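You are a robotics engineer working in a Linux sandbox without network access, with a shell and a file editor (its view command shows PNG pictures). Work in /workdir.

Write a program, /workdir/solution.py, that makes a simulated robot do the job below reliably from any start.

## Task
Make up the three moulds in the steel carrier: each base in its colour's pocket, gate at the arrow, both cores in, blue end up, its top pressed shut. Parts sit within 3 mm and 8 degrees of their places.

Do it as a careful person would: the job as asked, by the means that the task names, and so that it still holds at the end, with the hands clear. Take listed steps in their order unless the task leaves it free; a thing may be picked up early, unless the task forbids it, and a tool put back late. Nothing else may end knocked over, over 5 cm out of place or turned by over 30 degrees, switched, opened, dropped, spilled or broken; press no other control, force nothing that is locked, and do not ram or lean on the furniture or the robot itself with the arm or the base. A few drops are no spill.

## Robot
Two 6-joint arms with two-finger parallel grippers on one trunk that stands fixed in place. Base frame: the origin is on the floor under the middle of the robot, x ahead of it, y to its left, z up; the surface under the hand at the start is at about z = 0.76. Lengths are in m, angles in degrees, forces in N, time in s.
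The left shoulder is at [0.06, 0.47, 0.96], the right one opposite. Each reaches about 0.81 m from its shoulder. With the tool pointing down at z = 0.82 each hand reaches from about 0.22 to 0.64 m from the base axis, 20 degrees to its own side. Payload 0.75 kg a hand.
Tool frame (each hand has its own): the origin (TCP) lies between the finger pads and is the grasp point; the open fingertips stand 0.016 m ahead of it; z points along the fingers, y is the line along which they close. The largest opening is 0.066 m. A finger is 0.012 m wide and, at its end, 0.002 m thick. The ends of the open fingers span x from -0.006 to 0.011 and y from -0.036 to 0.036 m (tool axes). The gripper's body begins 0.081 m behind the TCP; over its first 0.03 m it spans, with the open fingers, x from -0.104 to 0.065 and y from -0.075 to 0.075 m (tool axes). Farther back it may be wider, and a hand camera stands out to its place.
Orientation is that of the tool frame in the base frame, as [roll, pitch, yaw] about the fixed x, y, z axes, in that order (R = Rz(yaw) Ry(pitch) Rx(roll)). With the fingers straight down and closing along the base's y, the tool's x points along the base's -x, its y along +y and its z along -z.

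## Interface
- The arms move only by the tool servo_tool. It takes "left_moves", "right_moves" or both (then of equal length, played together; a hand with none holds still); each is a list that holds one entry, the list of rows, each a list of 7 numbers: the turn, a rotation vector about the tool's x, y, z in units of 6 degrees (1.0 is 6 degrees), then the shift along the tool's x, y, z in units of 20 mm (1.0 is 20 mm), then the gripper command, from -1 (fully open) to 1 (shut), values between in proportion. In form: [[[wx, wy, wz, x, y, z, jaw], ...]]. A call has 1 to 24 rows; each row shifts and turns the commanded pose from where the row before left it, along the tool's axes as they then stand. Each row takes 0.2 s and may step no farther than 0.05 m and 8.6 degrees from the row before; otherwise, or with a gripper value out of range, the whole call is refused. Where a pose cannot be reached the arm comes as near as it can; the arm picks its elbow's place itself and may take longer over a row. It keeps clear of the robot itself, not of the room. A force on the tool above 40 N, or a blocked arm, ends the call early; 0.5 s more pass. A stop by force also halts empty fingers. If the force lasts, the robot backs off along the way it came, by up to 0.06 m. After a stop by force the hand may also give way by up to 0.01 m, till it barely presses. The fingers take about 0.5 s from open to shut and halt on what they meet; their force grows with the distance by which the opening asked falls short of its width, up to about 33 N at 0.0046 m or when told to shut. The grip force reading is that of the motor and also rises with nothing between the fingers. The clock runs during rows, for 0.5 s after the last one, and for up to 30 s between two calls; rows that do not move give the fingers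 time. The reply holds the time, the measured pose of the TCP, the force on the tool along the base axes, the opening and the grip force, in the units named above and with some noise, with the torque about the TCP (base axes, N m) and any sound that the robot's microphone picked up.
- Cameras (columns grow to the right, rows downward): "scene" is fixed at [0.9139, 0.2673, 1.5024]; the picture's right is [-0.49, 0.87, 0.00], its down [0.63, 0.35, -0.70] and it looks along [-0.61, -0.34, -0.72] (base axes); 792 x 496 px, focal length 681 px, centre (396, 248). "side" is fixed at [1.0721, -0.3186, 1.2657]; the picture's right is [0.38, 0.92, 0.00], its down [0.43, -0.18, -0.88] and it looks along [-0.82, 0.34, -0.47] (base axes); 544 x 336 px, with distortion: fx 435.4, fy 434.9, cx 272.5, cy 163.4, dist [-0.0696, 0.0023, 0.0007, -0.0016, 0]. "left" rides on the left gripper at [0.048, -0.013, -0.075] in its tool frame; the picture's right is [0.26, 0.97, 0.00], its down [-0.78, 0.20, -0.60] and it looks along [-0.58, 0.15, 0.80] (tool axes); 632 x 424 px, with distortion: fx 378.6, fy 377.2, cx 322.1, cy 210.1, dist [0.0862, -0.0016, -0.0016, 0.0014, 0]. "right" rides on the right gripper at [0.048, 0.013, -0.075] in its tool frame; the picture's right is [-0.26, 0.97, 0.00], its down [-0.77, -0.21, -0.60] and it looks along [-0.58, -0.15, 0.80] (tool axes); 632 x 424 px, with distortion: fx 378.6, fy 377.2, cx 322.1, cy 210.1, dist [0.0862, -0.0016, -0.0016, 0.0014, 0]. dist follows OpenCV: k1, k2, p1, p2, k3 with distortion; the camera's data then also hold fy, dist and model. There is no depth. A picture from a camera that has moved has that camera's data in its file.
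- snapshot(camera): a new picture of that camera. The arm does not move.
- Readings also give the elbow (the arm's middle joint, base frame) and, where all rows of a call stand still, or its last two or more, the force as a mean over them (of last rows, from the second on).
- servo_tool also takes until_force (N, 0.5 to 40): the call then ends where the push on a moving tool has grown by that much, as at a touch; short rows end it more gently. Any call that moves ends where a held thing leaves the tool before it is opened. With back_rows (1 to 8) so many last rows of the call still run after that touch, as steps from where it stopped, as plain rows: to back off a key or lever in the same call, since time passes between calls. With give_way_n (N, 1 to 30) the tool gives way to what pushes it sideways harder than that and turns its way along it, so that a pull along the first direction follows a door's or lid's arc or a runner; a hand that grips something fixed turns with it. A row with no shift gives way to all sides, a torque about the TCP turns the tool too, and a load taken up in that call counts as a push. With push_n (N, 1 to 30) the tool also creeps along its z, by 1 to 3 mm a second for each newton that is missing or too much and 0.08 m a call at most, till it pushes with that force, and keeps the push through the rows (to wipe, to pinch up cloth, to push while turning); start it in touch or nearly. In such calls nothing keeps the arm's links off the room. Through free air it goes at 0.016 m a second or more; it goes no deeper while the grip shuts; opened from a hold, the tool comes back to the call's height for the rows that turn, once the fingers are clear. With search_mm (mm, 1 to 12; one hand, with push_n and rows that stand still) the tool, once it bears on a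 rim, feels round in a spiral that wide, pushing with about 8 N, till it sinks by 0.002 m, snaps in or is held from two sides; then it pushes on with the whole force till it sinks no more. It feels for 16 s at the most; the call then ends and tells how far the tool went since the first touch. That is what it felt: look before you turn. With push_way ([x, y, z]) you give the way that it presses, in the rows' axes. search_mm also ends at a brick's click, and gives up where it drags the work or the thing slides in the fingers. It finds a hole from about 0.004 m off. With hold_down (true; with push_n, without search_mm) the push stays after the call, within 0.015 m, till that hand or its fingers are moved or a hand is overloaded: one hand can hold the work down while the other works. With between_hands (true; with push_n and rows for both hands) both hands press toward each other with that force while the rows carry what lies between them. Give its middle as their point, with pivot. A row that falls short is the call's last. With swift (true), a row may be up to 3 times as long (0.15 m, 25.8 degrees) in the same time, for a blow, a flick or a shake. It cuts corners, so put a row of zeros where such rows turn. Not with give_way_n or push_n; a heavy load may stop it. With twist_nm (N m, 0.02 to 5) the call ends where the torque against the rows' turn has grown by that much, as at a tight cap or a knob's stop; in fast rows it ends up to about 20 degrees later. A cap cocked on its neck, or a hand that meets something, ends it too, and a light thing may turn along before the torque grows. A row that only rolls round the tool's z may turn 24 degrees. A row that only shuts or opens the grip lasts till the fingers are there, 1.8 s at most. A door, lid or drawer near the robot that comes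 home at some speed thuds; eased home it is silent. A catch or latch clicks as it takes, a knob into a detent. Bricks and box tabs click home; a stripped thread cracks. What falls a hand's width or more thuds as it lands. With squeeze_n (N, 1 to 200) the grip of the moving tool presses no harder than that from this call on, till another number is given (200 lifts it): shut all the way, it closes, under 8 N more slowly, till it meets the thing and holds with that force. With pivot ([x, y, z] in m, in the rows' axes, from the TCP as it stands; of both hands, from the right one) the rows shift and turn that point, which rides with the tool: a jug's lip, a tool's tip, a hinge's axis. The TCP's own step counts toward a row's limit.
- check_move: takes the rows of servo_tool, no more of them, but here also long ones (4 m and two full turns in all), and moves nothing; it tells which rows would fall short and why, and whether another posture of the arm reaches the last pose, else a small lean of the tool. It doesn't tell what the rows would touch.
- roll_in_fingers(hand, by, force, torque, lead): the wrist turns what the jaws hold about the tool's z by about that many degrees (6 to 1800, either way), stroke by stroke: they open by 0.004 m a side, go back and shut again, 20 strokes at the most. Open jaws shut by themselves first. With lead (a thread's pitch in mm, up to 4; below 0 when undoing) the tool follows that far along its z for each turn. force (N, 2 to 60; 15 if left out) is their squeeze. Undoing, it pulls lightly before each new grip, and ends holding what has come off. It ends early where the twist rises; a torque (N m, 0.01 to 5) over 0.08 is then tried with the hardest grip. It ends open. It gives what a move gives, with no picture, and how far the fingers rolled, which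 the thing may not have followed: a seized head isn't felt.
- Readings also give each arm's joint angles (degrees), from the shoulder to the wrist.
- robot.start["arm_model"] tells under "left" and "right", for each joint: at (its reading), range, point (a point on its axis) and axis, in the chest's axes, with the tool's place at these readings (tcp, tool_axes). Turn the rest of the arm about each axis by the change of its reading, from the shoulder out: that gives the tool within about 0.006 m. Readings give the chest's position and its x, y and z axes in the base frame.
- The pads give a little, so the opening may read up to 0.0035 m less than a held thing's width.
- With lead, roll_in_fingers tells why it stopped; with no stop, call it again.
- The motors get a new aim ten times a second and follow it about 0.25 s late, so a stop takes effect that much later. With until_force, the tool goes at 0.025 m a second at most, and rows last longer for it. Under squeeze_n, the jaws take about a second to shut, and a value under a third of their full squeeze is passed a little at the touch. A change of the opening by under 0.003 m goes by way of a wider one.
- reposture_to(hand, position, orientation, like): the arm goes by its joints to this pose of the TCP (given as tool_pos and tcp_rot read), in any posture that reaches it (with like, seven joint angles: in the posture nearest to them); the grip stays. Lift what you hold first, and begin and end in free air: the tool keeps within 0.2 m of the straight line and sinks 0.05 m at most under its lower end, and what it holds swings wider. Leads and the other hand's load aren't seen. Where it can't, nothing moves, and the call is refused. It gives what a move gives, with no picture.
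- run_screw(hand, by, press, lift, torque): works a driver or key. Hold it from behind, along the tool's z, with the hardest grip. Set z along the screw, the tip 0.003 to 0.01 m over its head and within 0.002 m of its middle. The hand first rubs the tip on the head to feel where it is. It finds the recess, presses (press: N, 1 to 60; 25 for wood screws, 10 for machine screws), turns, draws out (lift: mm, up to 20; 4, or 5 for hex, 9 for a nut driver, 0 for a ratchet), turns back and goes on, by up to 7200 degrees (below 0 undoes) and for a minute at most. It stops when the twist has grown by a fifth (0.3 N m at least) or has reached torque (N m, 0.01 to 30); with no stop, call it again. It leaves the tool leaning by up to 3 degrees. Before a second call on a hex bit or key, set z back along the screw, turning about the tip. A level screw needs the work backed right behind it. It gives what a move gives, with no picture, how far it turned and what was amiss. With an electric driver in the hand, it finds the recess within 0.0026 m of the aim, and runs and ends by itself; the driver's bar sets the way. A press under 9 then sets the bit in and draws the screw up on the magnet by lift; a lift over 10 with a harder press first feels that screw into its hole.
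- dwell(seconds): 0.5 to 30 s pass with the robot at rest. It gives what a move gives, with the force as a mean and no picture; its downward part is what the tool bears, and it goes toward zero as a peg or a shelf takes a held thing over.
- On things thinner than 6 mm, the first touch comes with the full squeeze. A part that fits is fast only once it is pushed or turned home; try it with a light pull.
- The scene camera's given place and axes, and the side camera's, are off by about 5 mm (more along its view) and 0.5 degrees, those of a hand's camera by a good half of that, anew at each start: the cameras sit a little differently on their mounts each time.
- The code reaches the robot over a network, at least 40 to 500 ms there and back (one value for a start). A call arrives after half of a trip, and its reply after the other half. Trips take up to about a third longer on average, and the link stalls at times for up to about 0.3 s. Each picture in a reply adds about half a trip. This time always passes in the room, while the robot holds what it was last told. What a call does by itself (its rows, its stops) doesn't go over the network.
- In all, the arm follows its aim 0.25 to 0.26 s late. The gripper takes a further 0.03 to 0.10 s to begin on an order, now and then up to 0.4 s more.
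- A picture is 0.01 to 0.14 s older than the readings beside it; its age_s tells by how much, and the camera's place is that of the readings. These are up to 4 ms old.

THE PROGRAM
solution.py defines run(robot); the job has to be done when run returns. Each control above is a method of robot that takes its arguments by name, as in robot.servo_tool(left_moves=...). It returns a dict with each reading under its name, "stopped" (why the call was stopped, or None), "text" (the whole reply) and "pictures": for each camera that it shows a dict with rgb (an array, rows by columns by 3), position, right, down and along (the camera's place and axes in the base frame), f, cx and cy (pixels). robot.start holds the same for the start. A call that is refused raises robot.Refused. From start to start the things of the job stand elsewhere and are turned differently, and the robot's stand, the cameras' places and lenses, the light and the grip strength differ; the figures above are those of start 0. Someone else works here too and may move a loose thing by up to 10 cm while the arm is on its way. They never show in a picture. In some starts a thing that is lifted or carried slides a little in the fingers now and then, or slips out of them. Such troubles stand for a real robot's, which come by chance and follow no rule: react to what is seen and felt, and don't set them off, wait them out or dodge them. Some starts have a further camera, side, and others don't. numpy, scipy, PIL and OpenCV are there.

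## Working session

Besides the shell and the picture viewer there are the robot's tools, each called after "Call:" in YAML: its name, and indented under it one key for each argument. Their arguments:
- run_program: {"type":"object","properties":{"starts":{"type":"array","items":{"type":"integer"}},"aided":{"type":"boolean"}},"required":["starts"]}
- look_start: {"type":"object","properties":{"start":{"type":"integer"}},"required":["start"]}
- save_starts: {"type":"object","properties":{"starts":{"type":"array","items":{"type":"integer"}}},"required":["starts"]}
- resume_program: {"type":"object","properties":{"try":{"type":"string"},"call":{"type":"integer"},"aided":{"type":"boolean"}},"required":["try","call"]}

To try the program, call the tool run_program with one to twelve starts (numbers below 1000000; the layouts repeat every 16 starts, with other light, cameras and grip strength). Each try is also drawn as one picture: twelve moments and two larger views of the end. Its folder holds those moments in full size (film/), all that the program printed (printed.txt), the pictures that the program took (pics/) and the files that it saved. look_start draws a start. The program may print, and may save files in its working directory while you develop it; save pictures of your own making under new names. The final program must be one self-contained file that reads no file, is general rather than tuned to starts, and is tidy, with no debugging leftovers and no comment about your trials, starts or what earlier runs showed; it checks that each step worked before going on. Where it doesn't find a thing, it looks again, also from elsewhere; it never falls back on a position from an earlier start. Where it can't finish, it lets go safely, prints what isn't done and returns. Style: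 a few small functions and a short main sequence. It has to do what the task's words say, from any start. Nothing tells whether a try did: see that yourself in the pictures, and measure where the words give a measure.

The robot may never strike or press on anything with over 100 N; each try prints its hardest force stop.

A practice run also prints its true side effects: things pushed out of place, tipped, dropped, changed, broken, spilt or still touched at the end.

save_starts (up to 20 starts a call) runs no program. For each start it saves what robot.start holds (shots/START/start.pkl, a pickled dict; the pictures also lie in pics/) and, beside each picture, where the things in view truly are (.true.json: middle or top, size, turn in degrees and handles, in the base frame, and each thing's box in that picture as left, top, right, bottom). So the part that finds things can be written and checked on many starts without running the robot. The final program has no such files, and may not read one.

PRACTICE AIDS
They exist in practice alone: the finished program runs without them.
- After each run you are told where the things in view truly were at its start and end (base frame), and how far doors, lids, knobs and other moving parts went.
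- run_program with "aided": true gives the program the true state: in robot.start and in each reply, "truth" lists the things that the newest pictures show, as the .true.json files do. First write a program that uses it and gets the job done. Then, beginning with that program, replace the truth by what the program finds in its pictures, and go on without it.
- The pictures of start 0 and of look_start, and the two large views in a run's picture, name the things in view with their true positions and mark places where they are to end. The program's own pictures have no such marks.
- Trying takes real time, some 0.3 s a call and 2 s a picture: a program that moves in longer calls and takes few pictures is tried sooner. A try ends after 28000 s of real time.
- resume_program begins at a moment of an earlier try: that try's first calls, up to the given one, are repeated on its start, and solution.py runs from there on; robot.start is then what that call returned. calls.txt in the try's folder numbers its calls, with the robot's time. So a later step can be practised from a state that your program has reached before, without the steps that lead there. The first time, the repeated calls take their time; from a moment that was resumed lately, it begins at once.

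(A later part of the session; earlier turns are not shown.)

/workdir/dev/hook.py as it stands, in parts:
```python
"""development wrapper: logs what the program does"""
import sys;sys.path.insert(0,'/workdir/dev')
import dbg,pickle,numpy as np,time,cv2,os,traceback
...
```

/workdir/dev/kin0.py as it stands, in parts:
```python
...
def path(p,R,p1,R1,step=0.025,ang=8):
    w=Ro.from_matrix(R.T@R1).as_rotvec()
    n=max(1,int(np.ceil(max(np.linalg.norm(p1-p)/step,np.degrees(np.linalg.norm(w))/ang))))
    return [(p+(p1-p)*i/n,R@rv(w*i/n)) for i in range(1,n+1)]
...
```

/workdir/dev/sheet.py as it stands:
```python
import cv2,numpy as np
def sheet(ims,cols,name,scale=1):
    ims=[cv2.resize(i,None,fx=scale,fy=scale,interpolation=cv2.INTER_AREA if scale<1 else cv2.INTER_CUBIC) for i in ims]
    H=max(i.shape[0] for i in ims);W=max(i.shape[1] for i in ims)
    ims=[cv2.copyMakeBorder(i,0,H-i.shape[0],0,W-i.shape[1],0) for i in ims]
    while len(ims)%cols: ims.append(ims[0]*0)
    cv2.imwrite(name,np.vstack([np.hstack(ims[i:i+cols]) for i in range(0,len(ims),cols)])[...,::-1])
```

```bash
cd /workdir; cut -c1-210 runs/008_start0/log.txt | head -230
```

```text
   6     go l z225.8 err [-1.1  0.5 -0.5] 0.1 F [-4.5  2.3 -1.9] w66.1 
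   9     go l z236.1 err [-0.8  0.3 -1.5] 0.3 F [-7.2  8.3 -2.8] w66.1 
  13     go l z213.4 err [ 0.9 -0.4 -0.2] 0.0 F [-3.   3.2 -0.6] w66.1 
  17     go l z215.1 err [ 0.7 -0.1 -0.2] 0.5 F [ 7.7 -5.1  1.3] w66.1 
  23     go l z215.1 err [ 1.1  0.3  0.1] 0.2 F [ 4.8 -5.5  0.8] w66.1 
  27     go l z120.0 err [-0.9  0.6 -0.3] 0.2 F [-8.8  7.1 -0.2] w66.1 
  33     go l z110.0 err [-0.2  0.2 -0.3] 0.1 F [ 0.   0.1 -2.6] w66.1 
  37     go l z114.0 err [ 0.1 -0.7 -0.7] 0.3 F [ 5.4 -6.1 -1.3] w66.1 
  42     go l z133.2 err [ 0.2  0.2  0.4] 0.2 F [-7.6  7.3 -0.4] w66.1 
  47     go l z121.3 err [ 1.2  0.9 -0.2] 0.3 F [ 9.  -8.8 -0.5] w66.1 
  51     go l z220.0 err [ 0.3  0.1  0.6] 0.4 F [ 4.1 -2.5  2. ] w66.1 
  53     go r z225.8 err [-1.1 -0.7  0.3] 0.2 F [-5.2 -4.1 -2.3] w66.0 
  56     go r z236.1 err [-0.9 -1.2 -1. ] 0.2 F [-7.2 -8.  -3.4] w66.0 
  59     go r z213.4 err [ 1.6  0.  -0.1] 0.1 F [-7.5 -6.5 -1.8] w66.0 
  64     go r z215.1 err [ 1.6  1.3 -0.6] 0.3 F [ 6.9  5.1  0.8] w66.0 
  69     go r z215.1 err [-0.4 -0.6 -0.9] 0.3 F [ 5.1  5.1  0.2] w66.0 
  74     go r z120.0 err [-1.  -1.8  0.6] 0.2 F [-5.6 -7.   0.1] w66.0 
  79     go r z110.0 err [-0.1 -0.5 -0.7] 0.3 F [ 5.6  7.1 -0.5] w66.0 
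  83     go r z114.0 err [-0.4  0.6 -1.5] 0.4 F [ -3.2 -10.2  -0.4] w66.0 
  89     go r z133.2 err [-2.4  0.7 -0. ] 0.2 F [-5.1 -9.  -1.7] w66.0 
  93     go r z121.3 err [ 0.5  0.2 -0.3] 0.2 F [ 8.2  6.8 -1.1] w66.0 
  97     go r z220.0 err [ 0.6  0.8  2.2] 0.1 F [ 4.5  2.2  1.2] w66.0 
  97 calib [18, 19] med [ 0.3  0.3  0.2  0.4  0.3  0.3] out 0
  97    left 0.99 [ 1.6  0.   0.3 -2.   2.3 -4.4  0.1 -1.2 -0.2  0.  -0.4 -0.1 -3.1  3.8  4.3  0.2  1.6 -0.3]
  97    right 0.99 [ 0.8 -0.1  0.1  0.5 -2.6  0.9  0.2 -0.3 -0.3 -0.4 -0.2  0.  -3.8 -0.   1.  -0.2 -1.6  0.3]
  97   look 1 
  97     NEW base/pu [ 383.6  267.6   12.5] y-99 t0 s0.99
  97   look 2 
  97     NEW carrier/st [ 493.2  132.2    7. ] y-88 t0 s0.95
  97     NEW base/pi [ 376.   146.7   13.2] y64 t0 s1.00
  97     NEW base/br [ 383.7   73.    13. ] y-89 t0 s0.99
  97   look 3 cast 0.95[-0.1  0.3  0.2]
  97   look 4 cast 0.95[ 0.  -0.  -0.9]
  97   look 5 bapi 0.99[ 0.1 -0.1 -0.1]
  97   look 6 cast 0.99[-0.5 -0.1  0.2]
  97   look 7 cast 0.97[ 0.4  0.3  0.6]
  97   look 8 cast 0.97[ 0.  -0.2  0.1]
  97   look 9 cast 0.95[ 0.1 -0.2  0.3]
  97   look 10 cast 0.96[ 0.1  0.1 -0.2] babr 1.00[ 0.5 -0.1  0.4]
  97   look 11 
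  97     NEW top/pi [ 463.4 -259.8    9.4] y-104 t0 s0.98
  97   look 12 
  97     NEW top/br [374.3 -22.9   9.4] y21 t0 s1.00
  97     NEW top/pu [ 384.5 -117.8    7.1] y-93 t0 s1.00
  97     NEW narrow/bl [ 487.7 -108.9   20.3] y88 t0 s0.76 sunk
  97     NEW narrow/bl [486.9 -68.5  20.6] y92 t0 s0.73 sunk
  97     NEW narrow/bl [440.  -40.8  15.5] y173 t0 s0.83
  97   look 13 cast 0.99[-0.5  0.1  0.7]
  97     NEW broad/bl [ 570.6 -133.4   15.6] y137 t0 s0.87
  97     NEW broad/bl [526.9 -67.5  20.4] y93 t0 s0.85 sunk
  97   look 14 topi 0.89[-0.3 -0.3  0.1]
  97     NEW broad/bl [ 539.1 -295.6   15.1] y53 t0 s0.88
  97   look 15 cast 1.00[ 0.3 -0.8  0.1] topu 0.99[ 0.6 -1.   0.9]
  97   look 16 cast 0.98[ 0.2  1.1 -1.2] tobr 1.00[ 0.  -0.4  1. ]
  97   look 17 tobr 1.00[-0.3 -0.1 -0. ]
  97   look 18 
  97   look 19 tobr 0.99[-0.   0.3  0.2]
  97   look 20 topu 1.00[-0.4  1.   1.3]
  97 MOVE left base/pi [ 376.1  146.8   13.5] y64 t0 s1.00 -> steel [ 486.9  206.7] cost 1.78 tilt 0 0 w46 q [-33. -38.  69.   2.  57. 150.] cpu 0.3
 107     go l z83.5 err [ 0.1  0.2  0.7] 0.4 F [-2.9  3.3  1.8] w66.1 
 107   look 21 bapi 1.00[-0.8  0.6 -1. ]
 107     identify base/pi [ 375.3  147.4   12.5] y64 t0 s1.00 
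 110     go l z54.6 err [-1.1  0.6 -0.8] 0.2 F [-5.1  4.9  0.6] w55.9 
 110   look 22 bapi 1.00[ 0.  -0.1  0.1]
 111     go l z48.7 err [ 0.7  0.2  0.3] 0.3 F [-4.2  3.3  2.3] w55.9 
 113     go l z27.6 err [-1.1  2.1 -0.6] 0.3 F [ 1.8 -2.1  2.2] w55.9 
 114     go l z27.6 err [ 0.1 -0.4 -0.8] 0.3 F [-5.1  5.   1.6] w55.9 
 116     jaw 0.0 -> 45.0 F33
 116   picked
 118     go l z56.9 err [ 0.   0.3 -1.1] 0.3 F [ 0.1  1.  -4.4] w45.0 
 118     held 0.98 [ 0.2 -1.6  0.2] [ 0.3  0.5 -0. ]
 118   look 23 
 120     go l z86.2 err [-0.1  0.5 -0. ] 0.1 F [-0.5  0.4 -4.5] w45.0 
 129     go l z86.2 err [-0.1  0.1  0.3] 0.2 F [-4.8  3.  -0.4] w45.0 
 129     held 0.99 [-0.1  0.1  7.9] [-0.2 -0.2 -0. ]
 129   look 24 cast 0.98[-0.6  0.  -0.5]
 131     go l z55.7 err [-0.6  0.3  0.7] 0.1 F [ 0.9 -0.4  1.7] w45.0 
 131     held 0.97 [ 0.  0.  0.] [-0.1 -0.2  0.1]
 131   look 25 cast 0.98[-0.2  0.4  0. ]
 133     go l z51.7 err [-0.2 -0.1  0.5] 0.3 F [-4.6  3.3  1. ] w45.0 
 134     go l z44.7 err [ 0.1 -1.   2.6] 0.3 F [-0.2  1.5  3.4] w45.0 contact
 135     go l z42.7 err [ 0.5  0.   0.1] 0.3 F [ 0.3 -0.6  1.4] w45.0 contact
 136     go l z38.7 err [ 0.3 -0.1  2.1] 0.2 F [-0.8 -0.3  6.4] w45.0 contact
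 138     go l z37.7 err [ 0.6 -0.2  2.9] 0.2 F [-0.8 -0.2  9.4] w45.0 contact
 139     jaw 55.8 -> 56.1 F0
 141     go l z67.5 err [-0.6  0.6 -0.6] 0.2 F [-0.4  0.2 -3.8] w56.1 
 142     go l z91.8 err [-0.9 -1.1 -0.1] 0.2 F [-8.   5.2  0. ] w65.9 
 142   look 26 cast 0.97[ 0.3 -0.6 -0.1] bapi 0.98[-0.1  0.   0.8]
 142   PLACED base/pi [ 486.7  207.    18.8] y-88 t0 s0.98 in steel [-0.  -0.   0.2 -0.5  0.5  0.5]
 142 MOVE left base/br [ 382.8   73.7   12.4] y-89 t0 s0.99 -> steel [ 489.   132.5] cost 1.78 tilt 0 0 w46 q [-40. -29.  52.   2.  65. 143.] cpu 0.3
 145     go l z82.4 err [ 0.5 -0.9  0.2] 0.2 F [-4.3  5.9  0.6] w65.9 
 145   look 27 babr 1.00[ 0.6 -0.7  0.6]
 145     identify base/br [ 383.4   73.1   13.1] y-89 t0 s1.00 
 148     go l z55.4 err [-0.  -1.4  0.4] 0.4 F [ 5.  -6.8 -2. ] w56.0 
 148   look 28 babr 1.00[-0.3  0.1  0.2]
 150     go l z49.5 err [-0.9 -0.7  0.6] 0.3 F [ 1.3 -1.1  2.9] w56.0 
 152     go l z28.3 err [-0.6 -0.1  1.4] 0.3 F [ 1.1 -2.3  2.1] w56.0 
 153     jaw 0.0 -> 45.1 F33
 153   picked
 155     go l z59.0 err [-0.4  1.1 -1.9] 0.4 F [-0.5 -0.1 -4.2] w45.1 
 155     held 0.96 [ 0.5 -0.7  0.4] [-0.4  0.1 -0.1]
 155   look 29 
 157     go l z88.1 err [ 0.1  0.8 -1.4] 0.0 F [-0.4  0.8 -4.4] w45.1 
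 159     go l z88.1 err [ 0.3  1.  -2.7] 0.4 F [-8.7  6.4 -2.7] w45.1 
 159     held 0.98 [ 0.1 -0.1  0.2] [ 0.3  0.2  0. ]
 159   look 30 
 161     go l z49.4 err [ 0.9  0.6  0.1] 0.3 F [ 1.7 -1.6  1.7] w45.1 
 161     held 0.98 [ 0.1  0.1 -0.1] [ 0.2 -0.2  0. ]
 161   look 31 
 163     go l z45.3 err [ 0.4 -0.  -0.6] 0.2 F [-6.5  6.5  0.2] w45.1 
 165     go l z38.3 err [ 1.7 -0.9  3.2] 0.4 F [ 1.6 -1.7  6.2] w45.1 contact
 166     go l z36.3 err [ 0.2 -0.4  1.3] 0.2 F [ 1.4 -1.4  1.8] w45.1 contact
 167     go l z32.3 err [ 0.5  0.   2.5] 0.3 F [ 1.9  0.1  6.6] w45.1 contact
 169     go l z31.3 err [ 0.7 -0.3  3.4] 0.4 F [-0.5  0.6  9.2] w45.1 contact
 170     jaw 55.8 -> 55.8 F0
 172     go l z62.1 err [-0.4  0.7 -0.1] 0.3 F [-0.5  1.5 -3.6] w55.8 
 173     go l z87.0 err [-0.7  0.   0.9] 0.1 F [-9.1  7.9 -0.3] w65.9 
 173   look 32 cast 0.96[ 0.  -0.1  0.5] babr 1.00[-0.2  0.2  0.6]
 173   PLACED base/br [ 489.7  132.1   19.1] y-88 t0 s1.00 in steel [ 0.1 -0.1 -0.2  0.4  0.7  0.3]
 173 MOVE left base/pu [ 383.1  267.8   12.5] y-99 t0 s0.98 -> steel [ 491.8   58.5] cost 2.00 tilt 5 5 w46 q [-47. -19.  32.   6.  71. 136.] cpu 0.3
 177     go l z85.0 err [ 1.3 -0.7  1.6] 0.1 F [ 5.5 -3.5 -1.7] w65.9 
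 177   look 33 bapu 1.00[-0.2  0.3  0. ]
 177     identify base/pu [ 382.8  268.1   12.5] y-99 t0 s1.00 
 180     go l z54.4 err [ 2.  -0.5  0.8] 0.4 F [ 5.5 -3.2 -1.4] w55.9 
 180   look 34 bapu 1.00[-1.   0.6 -0.3]
 181     go l z48.0 err [ 1.3 -0.4 -0.1] 0.3 F [ 1.3 -0.9  2.5] w55.9 
 183     go l z48.0 err [-0.5 -0.8 -0.4] 0.4 F [ 3.5 -3.2 -3.4] w55.9 
 184     go l z26.9 err [-0.5 -0.9  0.6] 0.4 F [ 0.6 -1.2  3.2] w55.9 
 186     go l z26.9 err [-0.4  0.5 -0.6] 0.2 F [ 0.2 -0.7  3.2] w55.9 
 187     jaw 0.0 -> 45.0 F33
 187   picked
 189     go l z56.1 err [ 1.2 -0.2  1. ] 0.2 F [ 0.2 -0.9 -5.1] w45.0 
 189     held 0.99 [ 0.5 -0.7  0.8] [-0.2  0.2 -0.1]
 189   look 35 
 191     go l z86.3 err [-0.2  0.9  0.1] 0.2 F [-0.7  0.8 -4.6] w45.0 
 195     go l z86.3 err [-0.7  1.2 -0.3] 0.3 F [-10.5  10.9  -1.2] w45.0 
 195     held 0.98 [ 0.   0.  -0.1] [ 0.  -0.1 -0. ]
 195   look 36 
 197     go l z48.1 err [-1.5  1.  -0.7] 0.3 F [ 1.6 -2.   1.5] w45.0 
 197     held 0.98 [ 0.  -0.1 -0. ] [ 0.1  0.2  0. ]
 197   look 37 
 199     go l z44.1 err [-0.3  0.2 -0.4] 0.2 F [-8.4  8.1  0.3] w45.0 
 200     go l z37.1 err [ 0.5  0.1 -0.1] 0.1 F [-9.9  9.  -0.1] w45.0 contact
 201     go l z35.1 err [-0.   0.1 -1.6] 0.2 F [  6.9 -10.1   8.4] w45.0 contact
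 202     go l z31.1 err [-0.   0.1  2.6] 0.2 F [-2.4  0.7  3.1] w45.0 contact
 204     go l z30.1 err [ 1.2 -0.6  3.6] 0.6 F [-1.4  1.1  5.4] w45.0 contact
 205     jaw 55.8 -> 56.3 F0
 206     go l z61.5 err [ 1.  -0.1  0.8] 0.1 F [-1.4  1.7 -4.1] w56.3 
 208     go l z90.3 err [-3.3  4.4 -1.7] 0.2 F [-8.6  8.5  0.1] w66.1 
 208   look 38 bapu 1.00[ 0.8 -1.1  0.4]
 208   PLACED base/pu [ 493.6   56.8   19.3] y-87 t0 s1.00 in steel [-0.   0.   0.3  1.8  1.7  0.7]
 208 MOVE left narrow/bl [440.2 -40.5  14.9] y170 t0 s0.93 -> brown [ 474.7  131.5] cost 2.04 tilt 20 20 w12 q [-47. -41.  74.  23.  42. 123.] cpu 5.8
 229     go l z93.1 err [ 0.3  1.3  1.4] 0.2 F [-1.   0.1 -2.9] w66.1 
 229   look 39 cast 0.68[-0.3  2.7 -1.2] nabl 0.66[-0.8 -0.5 -0.8]
 229     identify narrow/bl [439.4 -41.1  15.2] y170 t1 s0.98 sunk 
 232     go l z58.5 err [-0.4  0.6  0.5] 0.4 F [ 10.3 -12.8  -1.9] w21.6 
 232   look 40 nabl 0.97[-0.1  0.2  0.6]
 233     go l z53.1 err [-1.6  2.  -4.8] 0.5 F [-1.5  1.4  2.5] w21.6 
 235     go l z53.1 err [ 0.1  0.7 -1.4] 0.2 F [-10.   11.3   0.9] w21.6 
 236     go l z36.5 err [-0.5  0.9 -3.6] 0.4 F [-7.9  7.4  1.6] w21.6 
 237     go l z36.5 err [ 0.3 -0.2  1.8] 0.3 F [  9.5 -11.1  -2.6] w21.6 
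 238     jaw 0.0 -> 10.6 F34
 238   picked
 240     go l z71.3 err [ 0.9 -1.6  3.6] 0.5 F [ 4.5 -5.2 -2.7] w10.6 
 240     held 0.61 [ 1.   0.2 -0.1] [ 0.4 -0.  -0.5]
 240   look 41 
 242     go l z100.1 err [ 0.4  0.3  0.2] 0.3 F [ 1.  -2.  -3.1] w10.6 
 257     go l z100.1 err [ 2.5 -2.1  2.4] 0.6 F [ 5.1 -5.5 -1.4] w10.6 
 257     held 0.79 [ 0.3 -0.4 -1.2] [-0.7 -0.1  0.3]
 257   look 42 cast 0.56[ 0.3 -1.5 -0.8] babr 0.93[ 0.4 -1.8  0.4]
 259     go l z79.0 err [ 0.   0.1 -1.9] 0.4 F [ 0.2  0.   2.5] w10.6 
 259     held 0.83 [ 0.1 -0.2 -0.1] [ 0.1  0.1  0. ]
 259   look 43 cast 0.63[-0.2 -0.2  0. ] babr 1.00[-0.4 -0.3  0.5]
 261     go l z75.4 err [-0.1  0.1 -0.9] 0.4 F [-2.1  1.7  1. ] w10.6 
 263     go l z68.4 err [ 0.  -0.3  0.5] 0.4 F [-1.9  2.4  2.8] w10.6 contact
 264     go l z66.4 err [ 0.4 -0.3  2.3] 0.3 F [-2.5  3.4  4.3] w10.6 contact
 266     go l z51.4 err [ 3.7 -0.7 15.6] 0.8 F [-7.4  7.3 19.7] w10.7 contact
 268     go l z50.4 err [ 5.4 -0.5 15.9] 1.3 F [-6.8  5.9 22. ] w10.7 contact
 269     jaw 21.5 -> 21.8 F0
 271     go l z81.5 err [ 0.1 -0.8  0.2] 0.2 F [-0.3  1.  -3.7] w21.8 
 272     go l z109.4 err [ 0.1 -0.2  0.2] 0.3 F [-0.7 -0.2 -5.1] w65.7 
 272   look 44 cast 0.76[ 0.1 -0.3  0.5] babr 0.92[ 0.4 -0.3  0.6]
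 272   NOT PLACED narrow/bl [ 474.8  131.2   40.9] y-86 t6 s0.31 [ 6.4 -1.5  2.   0.4  1.6 11.6]
 272 MOVE left narrow/bl [ 474.8  131.2   40.9] y-86 t6 s0.31 -> pink [ 471.6  206.5] cost 1.03 tilt 1 5 w12 q [-36. -42.  73.   7.  54. -35.] cpu 7.4
 282     go l z118.4 err [ 1.1 -0.2 -0.1] 0.6 F [-8.   7.1 -0.6] w65.7 
 282   look 45 cast 0.72[-0.3 -0.3 -0.1] babr 0.84[ 0.1 -0.3  0.2] nabl 0.78[-5.4 -0.6  0.6]
 282     identify narrow/bl [ 469.3  130.7   41.5] y-87 t6 s0.78 same
 284     go l z87.2 err [ 2.2 -0.9  0.3] 0.4 F [ 1.1 -1.9  2.7] w21.5 
 284   look 46 cast 0.66[-0.5 -0.2 -0.4] babr 0.90[ 0.  -0.  -0.4] nabl 0.72[ 0.2 -0.   0.1]
 286     go l z81.3 err [ 0.1 -0.9 -0.4] 0.2 F [ 2.3 -2.6  2.3] w21.5 
 288     go l z64.0 err [ 0.5 -0.6  0.1] 0.2 F [ 1.8 -2.   1.5] w21.5 
 289     jaw 0.0 -> 10.9 F33
 289   picked
 291     go l z93.6 err [ 0.4  0.2 -2.4] 0.4 F [-0.4 -0.1 -5. ] w10.9 
 291     held 0.85 [ 5.5  0.3  0.9] [ 13.6   0.7   0.2]
 291   look 47 
 293     go l z100.2 err [ 0.4  0.2  0.3] 0.1 F [-0.5  0.6 -3.8] w10.9 
 303     go l z100.2 err [ 0.7  0.3 -0.1] 0.1 F [ 6.7 -6.  -2. ] w10.8 
 303     held 0.41 [ 0.4 -0.1 -1. ] [ 0.  -0.2 -0.2]
 303   look 48 bapi 0.88[-0.2  0.4  1.3]
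 305     go l z80.2 err [-0.4 -0.1  0.4] 0.2 F [ 1.  -0.8  2.6] w10.8 
 305     held 0.42 [-0.2  0.1  0.7] [ 0.1  0.1  0.1]
 305   look 49 bapi 0.98[-0.5  0.1  0.2]
 307     go l z77.0 err [ 0.1  0.2  0.3] 0.3 F [-0.3 -0.8  1.8] w10.8 
 309     go l z70.0 err [ 0.2 -0.3  0.4] 0.2 F [ 1.8 -1.2  2.2] w10.8 contact
 310     go l z68.0 err [ 0.2 -0.5  0.1] 0.2 F [ 1.1 -0.5  1.5] w10.8 contact
 312     go l z53.0 err [ 0.3  0.1  0.7] 0.3 F [ 1.1 -0.8  3.1] w10.8 contact
 313     go l z52.0 err [ 0.   0.2  0.4] 0.3 F [ 0.1  0.   5. ] w10.8 contact
 314     jaw 21.5 -> 21.7 F0
 316     go l z80.8 err [-0.5 -0.7  0.7] 0.3 F [-0.4  0.5 -4.2] w21.7 
 318     go l z104.2 err [-0.5  0.8  0.8] 0.3 F [ 5.9 -3.6 -1.6] w66.1 
 318   look 50 bapi 0.94[-1.2 -0.5  0.4]
 318   PLACED narrow/bl [ 469.7  206.3   31. ] y93 t1 s0.42 in pink [  -0.5   -0.2 -179.6   -0.5    0.1    0.4]
 318 MOVE right narrow/bl [486.5 -68.8  20.9] y91 t0 s0.87 sunk -> spot [ 348.   46.] cost 2.24 tilt 5 5 w12 q [  61.  -22.   37.   -3.   73. -148.] cpu 7.3
 328     go l z220.0 err [ 0.9  0.7  1.7] 0.4 F [ 4.6 -4.  -0.1] w66.1 
 338     go r z98.8 err [ 0.  -0.6  1.3] 0.2 F [-3.1 -3.2  1.4] w66.0 
 338   look 51 nabl 0.91[-0.7  0.2  0.1] nabl 0.87[ 0.4  0.6 -1.3]
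 338     identify narrow/bl [486.8 -68.1  19.1] y91 t0 s0.89 sunk 
 341     go r z63.9 err [-0.2 -1.8 -2. ] 0.3 F [ 2.6  2.1  2.8] w21.7 
 341   look 52 nabl 0.90[-0.1  0.2  1.1] nabl 0.88[-0.  -0.1  1.2]
 342     go r z59.1 err [-0.3 -0.9 -0.8] 0.3 F [-9.5 -8.2  0.4] w21.7 
 344     go r z42.5 err [-1.4 -0.8 -1.9] 0.2 F [ 0.5 -0.3  1.6] w21.7 
 345     go r z42.5 err [-0.7  0.7 -0.8] 0.3 F [-9.4 -9.4  0.5] w21.7 
 346     go r z42.5 err [ 0.3 -0.6  0.3] 0.3 F [ 4.6  5.2 -2.4] w21.7 
 348     jaw 0.0 -> 10.6 F33
 348   picked
 349     go r z73.0 err [ 0.5  0.3  1.2] 0.2 F [ 0.7  0.1 -3.2] w10.5 
 349     held 0.92 [ 0.9  1.4 -0.1] [ 0.2  0.4 -0. ]
 349   look 53 nabl 0.91[ 0.  -0.3 -0.3]
 351     go r z107.7 err [ 1.  -0.9 -1. ] 0.2 F [-0.7 -0.4 -4.4] w10.5 
```

View /workdir/runs/008_start0/film.png

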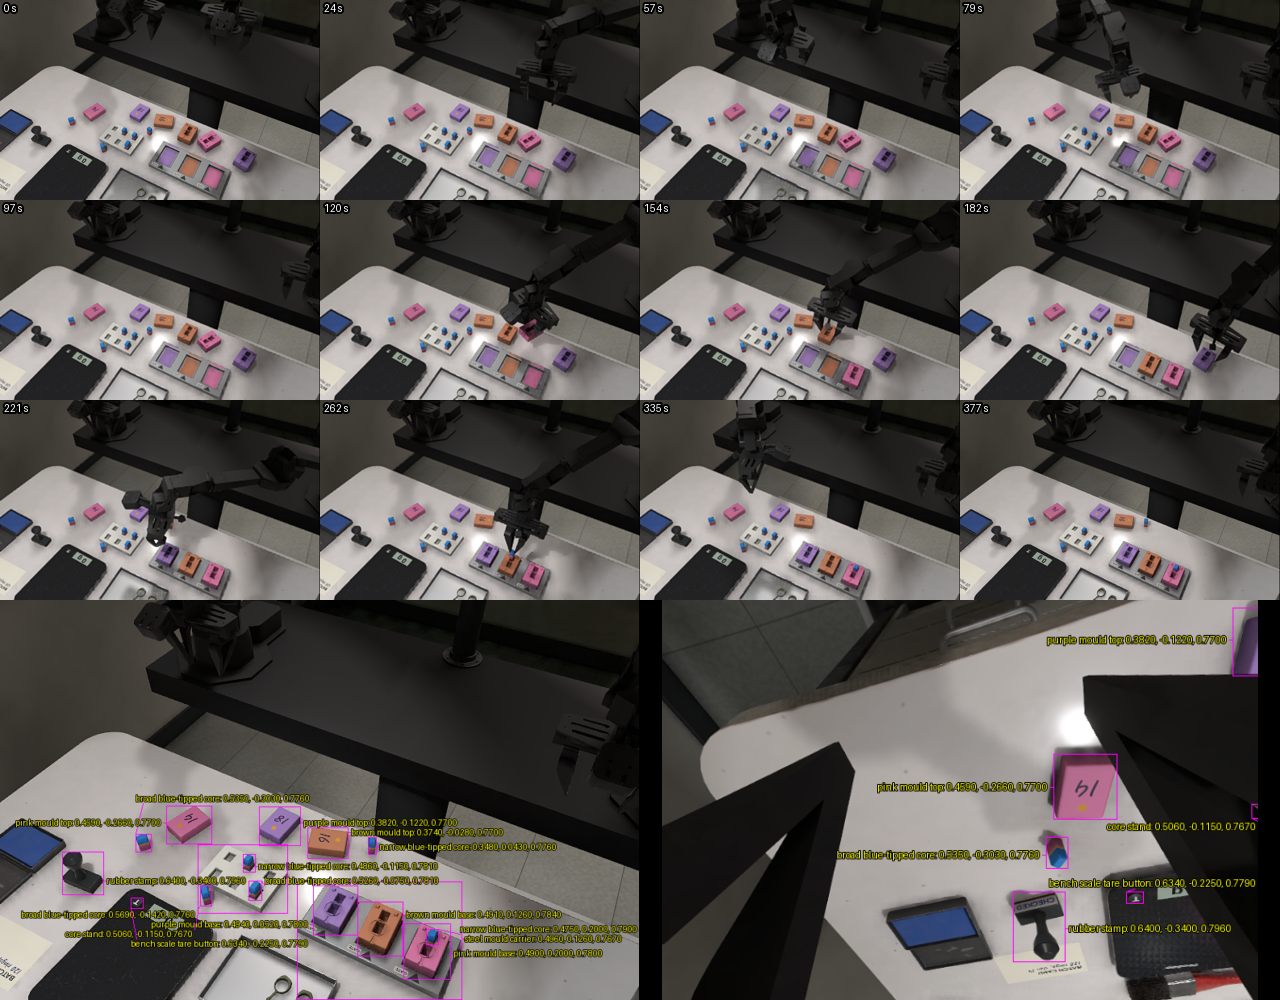

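```bash
cd /workdir; cat > dev/show.py <<'E'
import sys;sys.path.insert(0,'/workdir/dev')
import cv2,glob
from sheet import sheet
# show.py run n1 n2 ... [crop=x0,y0,x1,y1] [k=scale]
run=glob.glob('/workdir/runs/'+sys.argv[1]+'*')[0]; opt=dict(a.split('=') for a in sys.argv[2:] if '=' in a); ns=[int(a) for a in sys.argv[2:] if '=' not in a]
ims=[]
for n in ns:
    im=cv2.imread('%s/o/%03d.jpg'%(run,n))[...,::-1]
    if 'crop' in opt: x0,y0,x1,y1=map(int,opt['crop'].split(',')); im=im[y0:y1,x0:x1]
    im=im.copy(); cv2.putText(im,str(n),(3,14),0,.5,(255,255,255),1); ims.append(im)
sheet(ims,int(opt.get('c',2 if len(ims)<5 else 3)),'/workdir/v/z.png',float(opt.get('k',1 if len(ims)<3 else 0.8 if len(ims)<5 else .6)))
E
python3 dev/show.py 008_start0 39 40 41 42 43 44 45 46 47 crop=220,130,600,450 k=1.25; cut -c1-210 runs/008_start4/log.txt | sed -n '23,26p;/MOVE/p;/PLACED/p;/PICKED/p'
```

```text
 100 calib [20, 14] med [ 0.3  0.3  0.2  0.3  0.2  0.3] out 0
 100    left 0.99 [ 0.2  0.1  0.3  1.6 -0.7  2.4 -0.  -0.8 -0.2 -0.2  0.   0.   3.7  2.2  0.1  0.1 -0.8  0.4]
 100    right 0.99 [ 0.7  0.5 -0.5 -0.6 -3.1  4.   0.2 -0.4 -0.3  0.2 -0.   0.1 -1.8  0.9  2.  -0.1  0.8 -0.3]
 100   look 1 
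 100 MOVE left base/br [ 322.3  116.1   13.8] y-9 t0 s0.97 -> steel [ 455.3  183.8] cost 1.76 tilt 0 0 w46 q [-36. -39.  71.  -1.  59. -37.] cpu 0.1
 171   PLACED base/br [ 455.3  183.9   19. ] y-91 t1 s0.97 in steel [-0.4  0.1  0.5 -0.1 -0.   0.4]
 171 MOVE left base/pi [ 317.   223.3   13.4] y-86 t0 s1.00 -> steel [ 456.8  257.9] cost 1.76 tilt 0 0 w46 q [-28. -45.  82.  -1.  54. -29.] cpu 0.0
 208   PLACED base/pi [ 456.3  257.6   19.2] y-91 t1 s0.95 in steel [-0.1  0.1  0.3  0.3 -0.3  1.1]
 208 MOVE left narrow/bl [381.  -67.6  16. ] y111 t0 s0.93 -> brown [ 439.9  184.2] cost 1.80 tilt 15 15 w15 q [-32. -47.  84. -19.  48.  68.] cpu 4.2
 249   PLACED narrow/bl [ 440.1  183.8   28.7] y90 t0 s0.86 in brown [  -0.1   -0.  -179.9    0.4    0.1    0.1]
 249 MOVE left narrow/bl [443.6 -60.   21.3] y91 t0 s0.89 sunk -> pink [ 441.3  257.8] cost 2.05 tilt 20 20 w15 q [-37. -42.  76.  16.  70.  44.] cpu 5.2
 307   NOT PLACED narrow/bl [ 442.9  243.7   33.8] y-92 t4 s0.18 [-0.7  3.3 -0.9 13.5  2.3  0.8]
 307 MOVE left narrow/bl [ 442.9  243.7   33.8] y-92 t4 s0.18 -> pink [ 440.7  258.3] cost 1.00 tilt 4 0 w12 q [-29. -50.  86.  -1.  54. -31.] cpu 5.6
 318   NOT PICKED
 318 MOVE left narrow/bl [ 442.9  243.7   33.8] y-92 t4 s0.37 -> pink [ 441.   258.4] cost 1.00 tilt 4 0 w12 q [-29. -49.  86.  -2.  55. -30.] cpu 5.9
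 326   NOT PICKED
```

View /workdir/v/z.png

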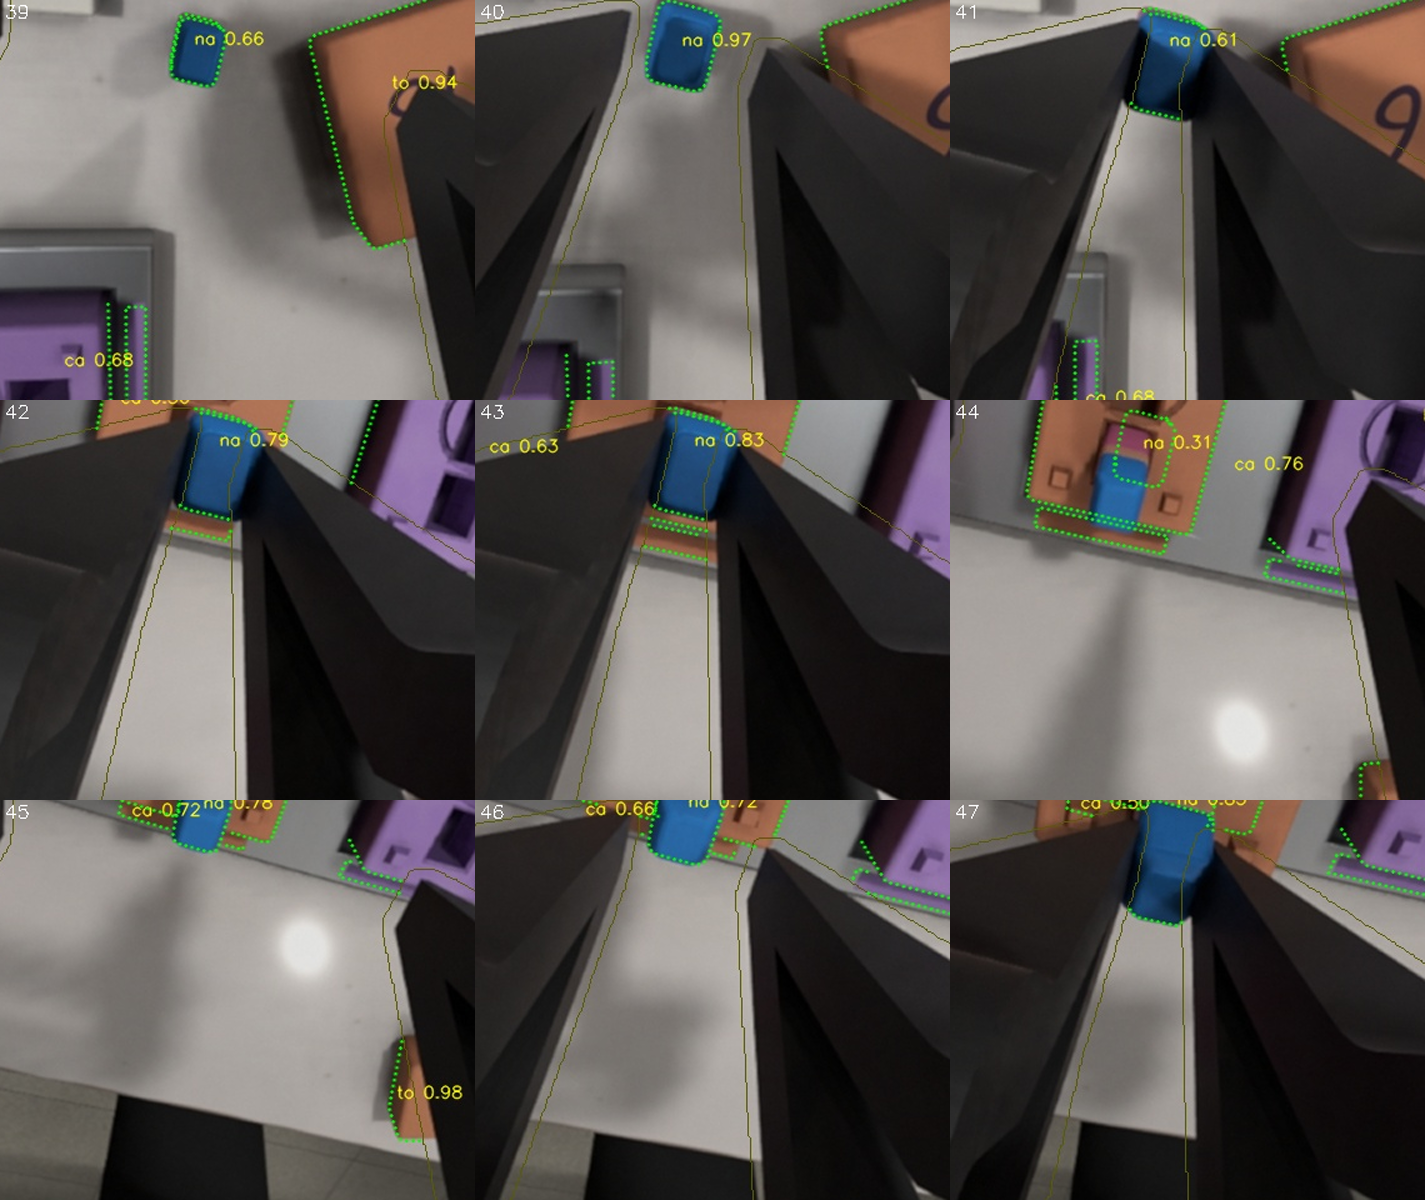

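```bash
cd /workdir; cut -c1-170 runs/008_start4/log.txt | awk '$1>=100 && $1<=171 || $1>=208 && $1<=307' | grep -v 'NEW' | sed -n '22,200p'; head -c 1200 shots/0/pics/000_scene.true.json
```

```text
 100   look 18 
 100   look 19 topu 1.00[ 0.1 -0.2  0. ]
 100   look 20 topu 1.00[-0.1  0.   0.3]
 100 MOVE left base/br [ 322.3  116.1   13.8] y-9 t0 s0.97 -> steel [ 455.3  183.8] cost 1.76 tilt 0 0 w46 q [-36. -39.  71.  -1.  59. -37.] cpu 0.1
 113     go l z83.8 err [-0.3  0.4 -0.2] 0.5 F [-3.1  7.3 -0.1] w66.1 
 113   look 21 cast 0.97[-0.1 -0.7  0.6] babr 0.97[ 0.  -0.3 -0.7]
 113     identify base/br [ 322.3  115.9   13.1] y-9 t0 s0.97 
 116     go l z55.3 err [ 0.5 -0.2 -1. ] 0.2 F [ 4.2 -7.6 -2.8] w55.8 
 116   look 22 babr 0.96[-0.4  0.5 -0.3]
 118     go l z49.0 err [ 0.4 -0.6  1.2] 0.3 F [ 1.1 -2.4  2.1] w55.8 
 120     go l z27.8 err [ 0.7 -0.3  0.5] 0.3 F [ 1.2 -2.   1.8] w55.8 
 122     jaw 0.0 -> 45.0 F23
 122   picked
 123     go l z58.0 err [-0.9  0.6 -3.2] 0.5 F [-0.8  2.2 -5.1] w45.0 
 123     held 0.96 [ 0.7 -0.5  0.2] [-0.1  0.2  0.1]
 123   look 23 
 126     go l z86.9 err [-1.2  0.8 -1.5] 0.1 F [-0.8  0.7 -4.5] w45.0 
 130     go l z86.9 err [-0.6 -0.4 -0.4] 0.4 F [-7.2  6.  -1.1] w45.0 
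 130     held 0.83 [ 0.1 -0.1 -0.1] [ 0.4 -0.3 -0.2]
 130   look 24 cast 0.99[-0.4  0.8 -0.6]
 133     go l z48.6 err [ 0.2 -0.5  0.6] 0.3 F [ 1.6 -1.9  1.8] w45.0 
 133     held 0.81 [ 0.1 -0.  -0.1] [-0.3 -0.1  0.1]
 133   look 25 cast 0.91[ 0.5 -0.2 -0.7]
 135     go l z43.8 err [-0.3  0.2  0.2] 0.4 F [-5.9  4.4  1. ] w45.0 
 136     go l z36.8 err [ 0.3 -1.   4.5] 0.3 F [-1.9  1.4  7.4] w45.0 contact
 138     go l z34.8 err [ 0.3 -1.2  5.9] 0.5 F [-2.6  0.3 13.3] w45.0 contact
 139     go l z47.8 err [-0.6 -0.6 -1.6] 0.3 F [-0.6  1.2 -4. ] w45.0 
 139     held 0.80 [-0.1 -0.  -0. ] [ 0.3 -0.   0. ]
 139   look 26 cast 0.92[-0.3  0.   0.1]
 141     go l z43.8 err [ 0.3  0.4  0.9] 0.4 F [-6.1  4.6  0.8] w45.0 
 143     go l z36.8 err [ 0.3 -0.5  4.6] 0.4 F [ 0.2  0.8  8.7] w45.0 contact
 144     go l z34.8 err [ 0.5 -1.   5.9] 0.3 F [-8.9  5.8  9.4] w45.0 contact
 146     go l z47.8 err [-0.1  0.1 -0.9] 0.3 F [ 0.2  1.3 -3.4] w45.0 
 146     held 0.81 [-0. -0.  0.] [ 0. -0. -0.]
 146   look 27 cast 0.92[ 0.2 -0.2 -0.2]
 148     go l z43.6 err [ 1. -0. -1.] 0.2 F [-5.1  3.1  0.1] w45.0 
 149     go l z43.6 err [-0.7  1.5 -1.1] 0.5 F [ 5.6 -4.2 -4.1] w45.0 
 151     go l z43.6 err [-0.9 -0.9  0.2] 0.2 F [ 8.7 -6.5 -3.7] w45.0 
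 152     go l z43.6 err [-0.4 -0.3  0. ] 0.3 F [-5.8  4.3  0.2] w45.0 
 154     go l z36.6 err [ 1.2 -0.9  5.4] 0.5 F [-9.5  5.2  7.3] w45.0 contact
 155     go l z34.6 err [ 1.  -1.3  6.9] 0.5 F [-0.1 -0.3 12.4] w45.0 contact
 156     go l z47.6 err [ 0.9 -0.2  1.1] 0.1 F [-0.5  1.2 -5.2] w45.0 
 156     held 0.78 [-0.  0.  0.] [ 0.1  0.  -0. ]
 156   look 28 cast 0.93[ 0.   0.3 -0.1]
 159     go l z43.5 err [ 0.6 -0.4  0.7] 0.1 F [-6.2  5.3  0.5] w45.0 
 160     go l z43.5 err [-0.1 -0.  -1.4] 0.3 F [ 2.6 -1.6  1.8] w45.0 
 162     go l z36.5 err [-0.3 -0.4  1.2] 0.4 F [-7.1  3.7  2. ] w45.0 contact
 163     go l z34.5 err [-0.6  0.1  1.1] 0.2 F [ 0.1 -1.2  2. ] w45.0 contact
 164     go l z30.5 err [-0.  -0.5  3.8] 0.2 F [ 0.7  0.5  8.9] w45.0 contact
 166     go l z29.5 err [ 0.1 -0.6  4.6] 0.2 F [-0.9 -0.3  9.6] w45.0 contact
 167     jaw 55.8 -> 56.0 F0
 169     go l z60.2 err [ 0.   0.7  0.1] 0.2 F [-0.8  0.2 -5. ] w56.1 
 171     go l z86.0 err [ 0.8 -0.4  0.8] 0.3 F [ 7.2 -5.4 -1.7] w66.0 
 171   look 29 cast 0.96[-0.   0.2  0.7] babr 0.97[-0.   0.2  0.3]
 171   PLACED base/br [ 455.3  183.9   19. ] y-91 t1 s0.97 in steel [-0.4  0.1  0.5 -0.1 -0.   0.4]
 171 MOVE left base/pi [ 317.   223.3   13.4] y-86 t0 s1.00 -> steel [ 456.8  257.9] cost 1.76 tilt 0 0 w46 q [-28. -45.  82.  -1.  54. -29.] cpu 0.0
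 208     go l z85.7 err [ 2.5 -1.4  1.6] 0.6 F [ 6.4 -3.8 -1.5] w65.8 
 208   look 35 cast 0.98[-0.4  0.  -0.6] bapi 0.95[-0.6 -0.4  1.4]
 208   PLACED base/pi [ 456.3  257.6   19.2] y-91 t1 s0.95 in steel [-0.1  0.1  0.3  0.3 -0.3  1.1]
 208 MOVE left narrow/bl [381.  -67.6  16. ] y111 t0 s0.93 -> brown [ 439.9  184.2] cost 1.80 tilt 15 15 w15 q [-32. -47.  84. -19.  48.  68.] cpu 4.2
 217     go l z91.9 err [-0.8  0.3 -1.7] 0.4 F [-5.2  8.8  0.2] w65.8 
 217   look 36 nabl 0.86[ 0.   0.1  0.2]
 217     identify narrow/bl [381.  -67.5  16.3] y110 t0 s0.86 
 220     go l z61.6 err [-0.9  2.2 -1.1] 0.8 F [-5.7 10.7  0.6] w25.3 
 220   look 37 nabl 0.86[-0.1 -0.   0.4]
 222     go l z56.0 err [-0.5  0.8 -0.5] 0.4 F [-0.9  1.5  1.7] w25.3 
 224     go l z39.5 err [ 0.2 -0.2  0.5] 0.2 F [ 1.1 -1.7  2. ] w25.3 
 225     jaw 0.0 -> 13.7 F23
 225   picked
 227     go l z69.1 err [-0.4  0.3 -2.7] 0.3 F [-0.7  1.1 -4. ] w13.7 
 227     held 0.88 [-0.7  0.6  1.1] [-0.   0.3 -0.5]
 227   look 38 
 229     go l z98.7 err [ 0.6  0.3 -1. ] 0.1 F [-0.7  0.5 -4.3] w13.7 
 232     go l z98.7 err [ 0.6  0.1  1.5] 0.6 F [ 6.4 -4.2 -1.8] w13.7 
 232     held 0.88 [ 0.6 -0.2 -1.3] [-0.2  0.  -0. ]
 232   look 39 cast 0.94[ 0.2  0.2  0.3] babr 0.92[ 0.2  0.3  0.4]
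 235     go l z77.2 err [ 1.1  0.7  1.3] 0.4 F [ 0.2  0.3  2.6] w13.7 
 235     held 0.86 [ 0.   0.   0.5] [ 0.  -0.5 -0.2]
 235   look 40 cast 0.92[-0.2 -0.  -0. ] babr 0.85[-0.1 -0.  -0. ]
 237     go l z73.6 err [ 0.9  0.1  0.5] 0.3 F [ 1.8 -1.3  2.9] w13.7 
 238     go l z73.6 err [-0.5  0.1  0. ] 0.1 F [ 6.9 -4.6 -3.1] w13.7 
 240     go l z66.6 err [-0.4  0.2  1.1] 0.4 F [-1.6  0.9  3.5] w13.7 contact
 241     go l z64.6 err [-0.2  0.2  2.7] 0.4 F [-4.   2.7  4. ] w13.7 contact
 243     go l z49.6 err [-0.1  0.3  2.2] 0.4 F [-0.9  0.8  5.7] w13.7 contact
 244     go l z48.6 err [ 0.2  0.1  3.2] 0.3 F [-6.6  5.   5.9] w13.7 contact
 246     jaw 24.7 -> 24.9 F0
 248     go l z80.1 err [-0.6  1.2 -1.3] 0.1 F [-0.8 -0.6 -4.4] w24.9 
 249     go l z101.9 err [ 2.2 -0.9  2.1] 0.7 F [ 3.6 -2.3 -2.9] w66.0 
 249   look 41 cast 0.96[ 0.  -0.3 -0.3] babr 0.92[-0.  -0.2 -0.3]
 249   PLACED narrow/bl [ 440.1  183.8   28.7] y90 t0 s0.86 in brown [  -0.1   -0.  -179.9    0.4    0.1    0.1]
 249 MOVE left narrow/bl [443.6 -60.   21.3] y91 t0 s0.89 sunk -> pink [ 441.3  257.8] cost 2.05 tilt 20 20 w15 q [-37. -42.  76.  16.  70.  44.] cpu 5.2
 265     go l z99.5 err [-0.9  2.8 -0.6] 0.5 F [-6.1  7.2 -0.2] w66.0 
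 265   look 42 nabl 0.88[-0.9  0.7 -0.9]
 265     identify narrow/bl [442.7 -59.3  19.8] y90 t0 s0.89 sunk 
 268     go l z63.0 err [-0.1 -1.  -2.3] 0.3 F [ 12.1 -14.   -1.5] w24.4 
 268   look 43 nabl 0.91[ 1.  -0.8  1.3]
 270     go l z41.8 err [-0.1  1.4 -3.2] 0.4 F [ 2.7 -3.7  2.4] w24.4 
 272     go l z41.8 err [ 1.8 -2.3  2.1] 0.7 F [ 0.3 -0.2 -3.4] w24.4 
 273     go l z41.8 err [-2.7  1.6  0. ] 0.6 F [ 0.8 -1.3 -2.6] w24.4 
 274     jaw 0.0 -> 14.0 F23
 274   picked
 276     go l z73.1 err [ 0.   0.9 -1.4] 0.3 F [-1.7  1.5 -3.8] w14.0 
 276     held 0.87 [ 0.5  1.3  0.3] [-1.1  0.9 -0.3]
 276   look 44 
 279     go l z105.1 err [-0.6 -0.5  0.7] 0.2 F [-1.1  2.  -4. ] w14.0 
 289     go l z105.1 err [ 0.6 -0.9 -0.8] 0.7 F [ 7.8 -5.7 -0.9] w14.0 
 289     held 0.73 [-6.7 -0.6 -3.6] [  0.1 -16.8  -0.9]
 289   look 45 cast 0.89[ 0.4  0.4  0.8] bapi 0.74[ 0.3  0.4  1.5]
 292     go l z75.1 err [-0.3 -0.5  0.8] 0.3 F [-6.5  7.   1. ] w14.0 
 292     held 0.60 [-0.2 -0.2 -0.5] [ 0.  -0.8  0.5]
 292   look 46 cast 0.85[-0.  -0.1 -0.6] bapi 0.81[-0.3 -0.4  1. ]
 294     go l z71.6 err [-0.5 -0.6  0.7] 0.5 F [-7.6  6.2  0.8] w14.0 
 295     go l z71.6 err [-0.2 -0.2  0.4] 0.2 F [-6.3  7.4  0.7] w14.0 
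 297     go l z64.6 err [ 1.1 -1.3 -0.2] 0.4 F [-6.   5.6  2.1] w14.0 contact
 298     go l z62.6 err [ 1.5 -1.2  1. ] 0.6 F [ 4.4 -7.1  7.5] w14.0 contact
 300     go l z47.6 err [-0.3 -7.1  8. ] 1.3 F [-9.7 -0.2 11.9] w14.2 contact
 302     go l z46.6 err [-0.9 -7.9  6.8] 1.4 F [  1.1 -11.   13.6] w14.1 contact
 303     jaw 24.7 -> 25.0 F1
 305     go l z76.8 err [ 0.8  0.4  0.2] 0.5 F [-0.8  0.8 -4.4] w25.0 
 307     go l z106.4 err [-0.4  0.4  0.2] 0.2 F [ 7.3 -7.2 -2. ] w65.9 
 307   look 47 cast 0.80[-0.   0.4  1.1] bapi 0.75[-0.7  0.6  1.8]
 307   NOT PLACED narrow/bl [ 442.9  243.7   33.8] y-92 t4 s0.18 [-0.7  3.3 -0.9 13.5  2.3  0.8]
 307 MOVE left narrow/bl [ 442.9  243.7   33.8] y-92 t4 s0.18 -> pink [ 440.7  258.3] cost 1.00 tilt 4 0 w12 q [-29. -50.  86.  -1.  54. -31.] cpu 5.6
{"time_s": 0.0, "things": [{"name": "steel mould carrier", "centre": [0.496, 0.126, 0.767], "size": [0.226, 0.098, 0.014], "yaw": -89.0, "tilt": 0, "foot_top_z": [0.76, 0.774], "box": [368, 349, 572, 495]}, {"name": "pink mould base", "centre": [0.379, 0.142, 0.774], "size": [0.046, 0.064, 0.029], "yaw": 63.0, "tilt": 0, "foot_top_z": [0.76, 0.789], "box": [488, 323, 549, 379]}, {"name": "broad blue-tipped core", "centre": [0.526, -0.075, 0.781], "size": [0.012, 0.018, 0.032], "yaw": -90.0, "tilt": 0, "foot_top_z": [0.765, 0.797], "box": [309, 348, 325, 372]}, {"name": "narrow blue-tipped core", "centre": [0.486, -0.075, 0.781], "size": [0.012, 0.015, 0.032], "yaw": -90.0, "tilt": 0, "foot_top_z": [0.765, 0.797], "box": [327, 327, 341, 349]}, {"name": "brown mould base", "centre": [0.386, 0.068, 0.774], "size": [0.046, 0.064, 0.029], "yaw": -90.0, "tilt": 0, "foot_top_z": [0.76, 0.789], "box": [439, 304, 491, 361]}, {"name": "broad blue-tipped core", "centre": [0.569, -0.142, 0.776],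 "size": [0.012, 0.018, 0.032], "yaw": 137.0, "tilt": 0, "foot_top_z": [0.76, 0.792], "box": [248, 354, 262, 379]}, {"name": "narrow blue-tipped core", "centre": [0.486, -0.115, 0.781], "size": [0.012, 
```

```bash
cd /workdir; python3 dev/show.py 008_start4 23 25 28 40 43 44 45 46 47 crop=150,20,650,400 k=1
```

```text
(no output)
```

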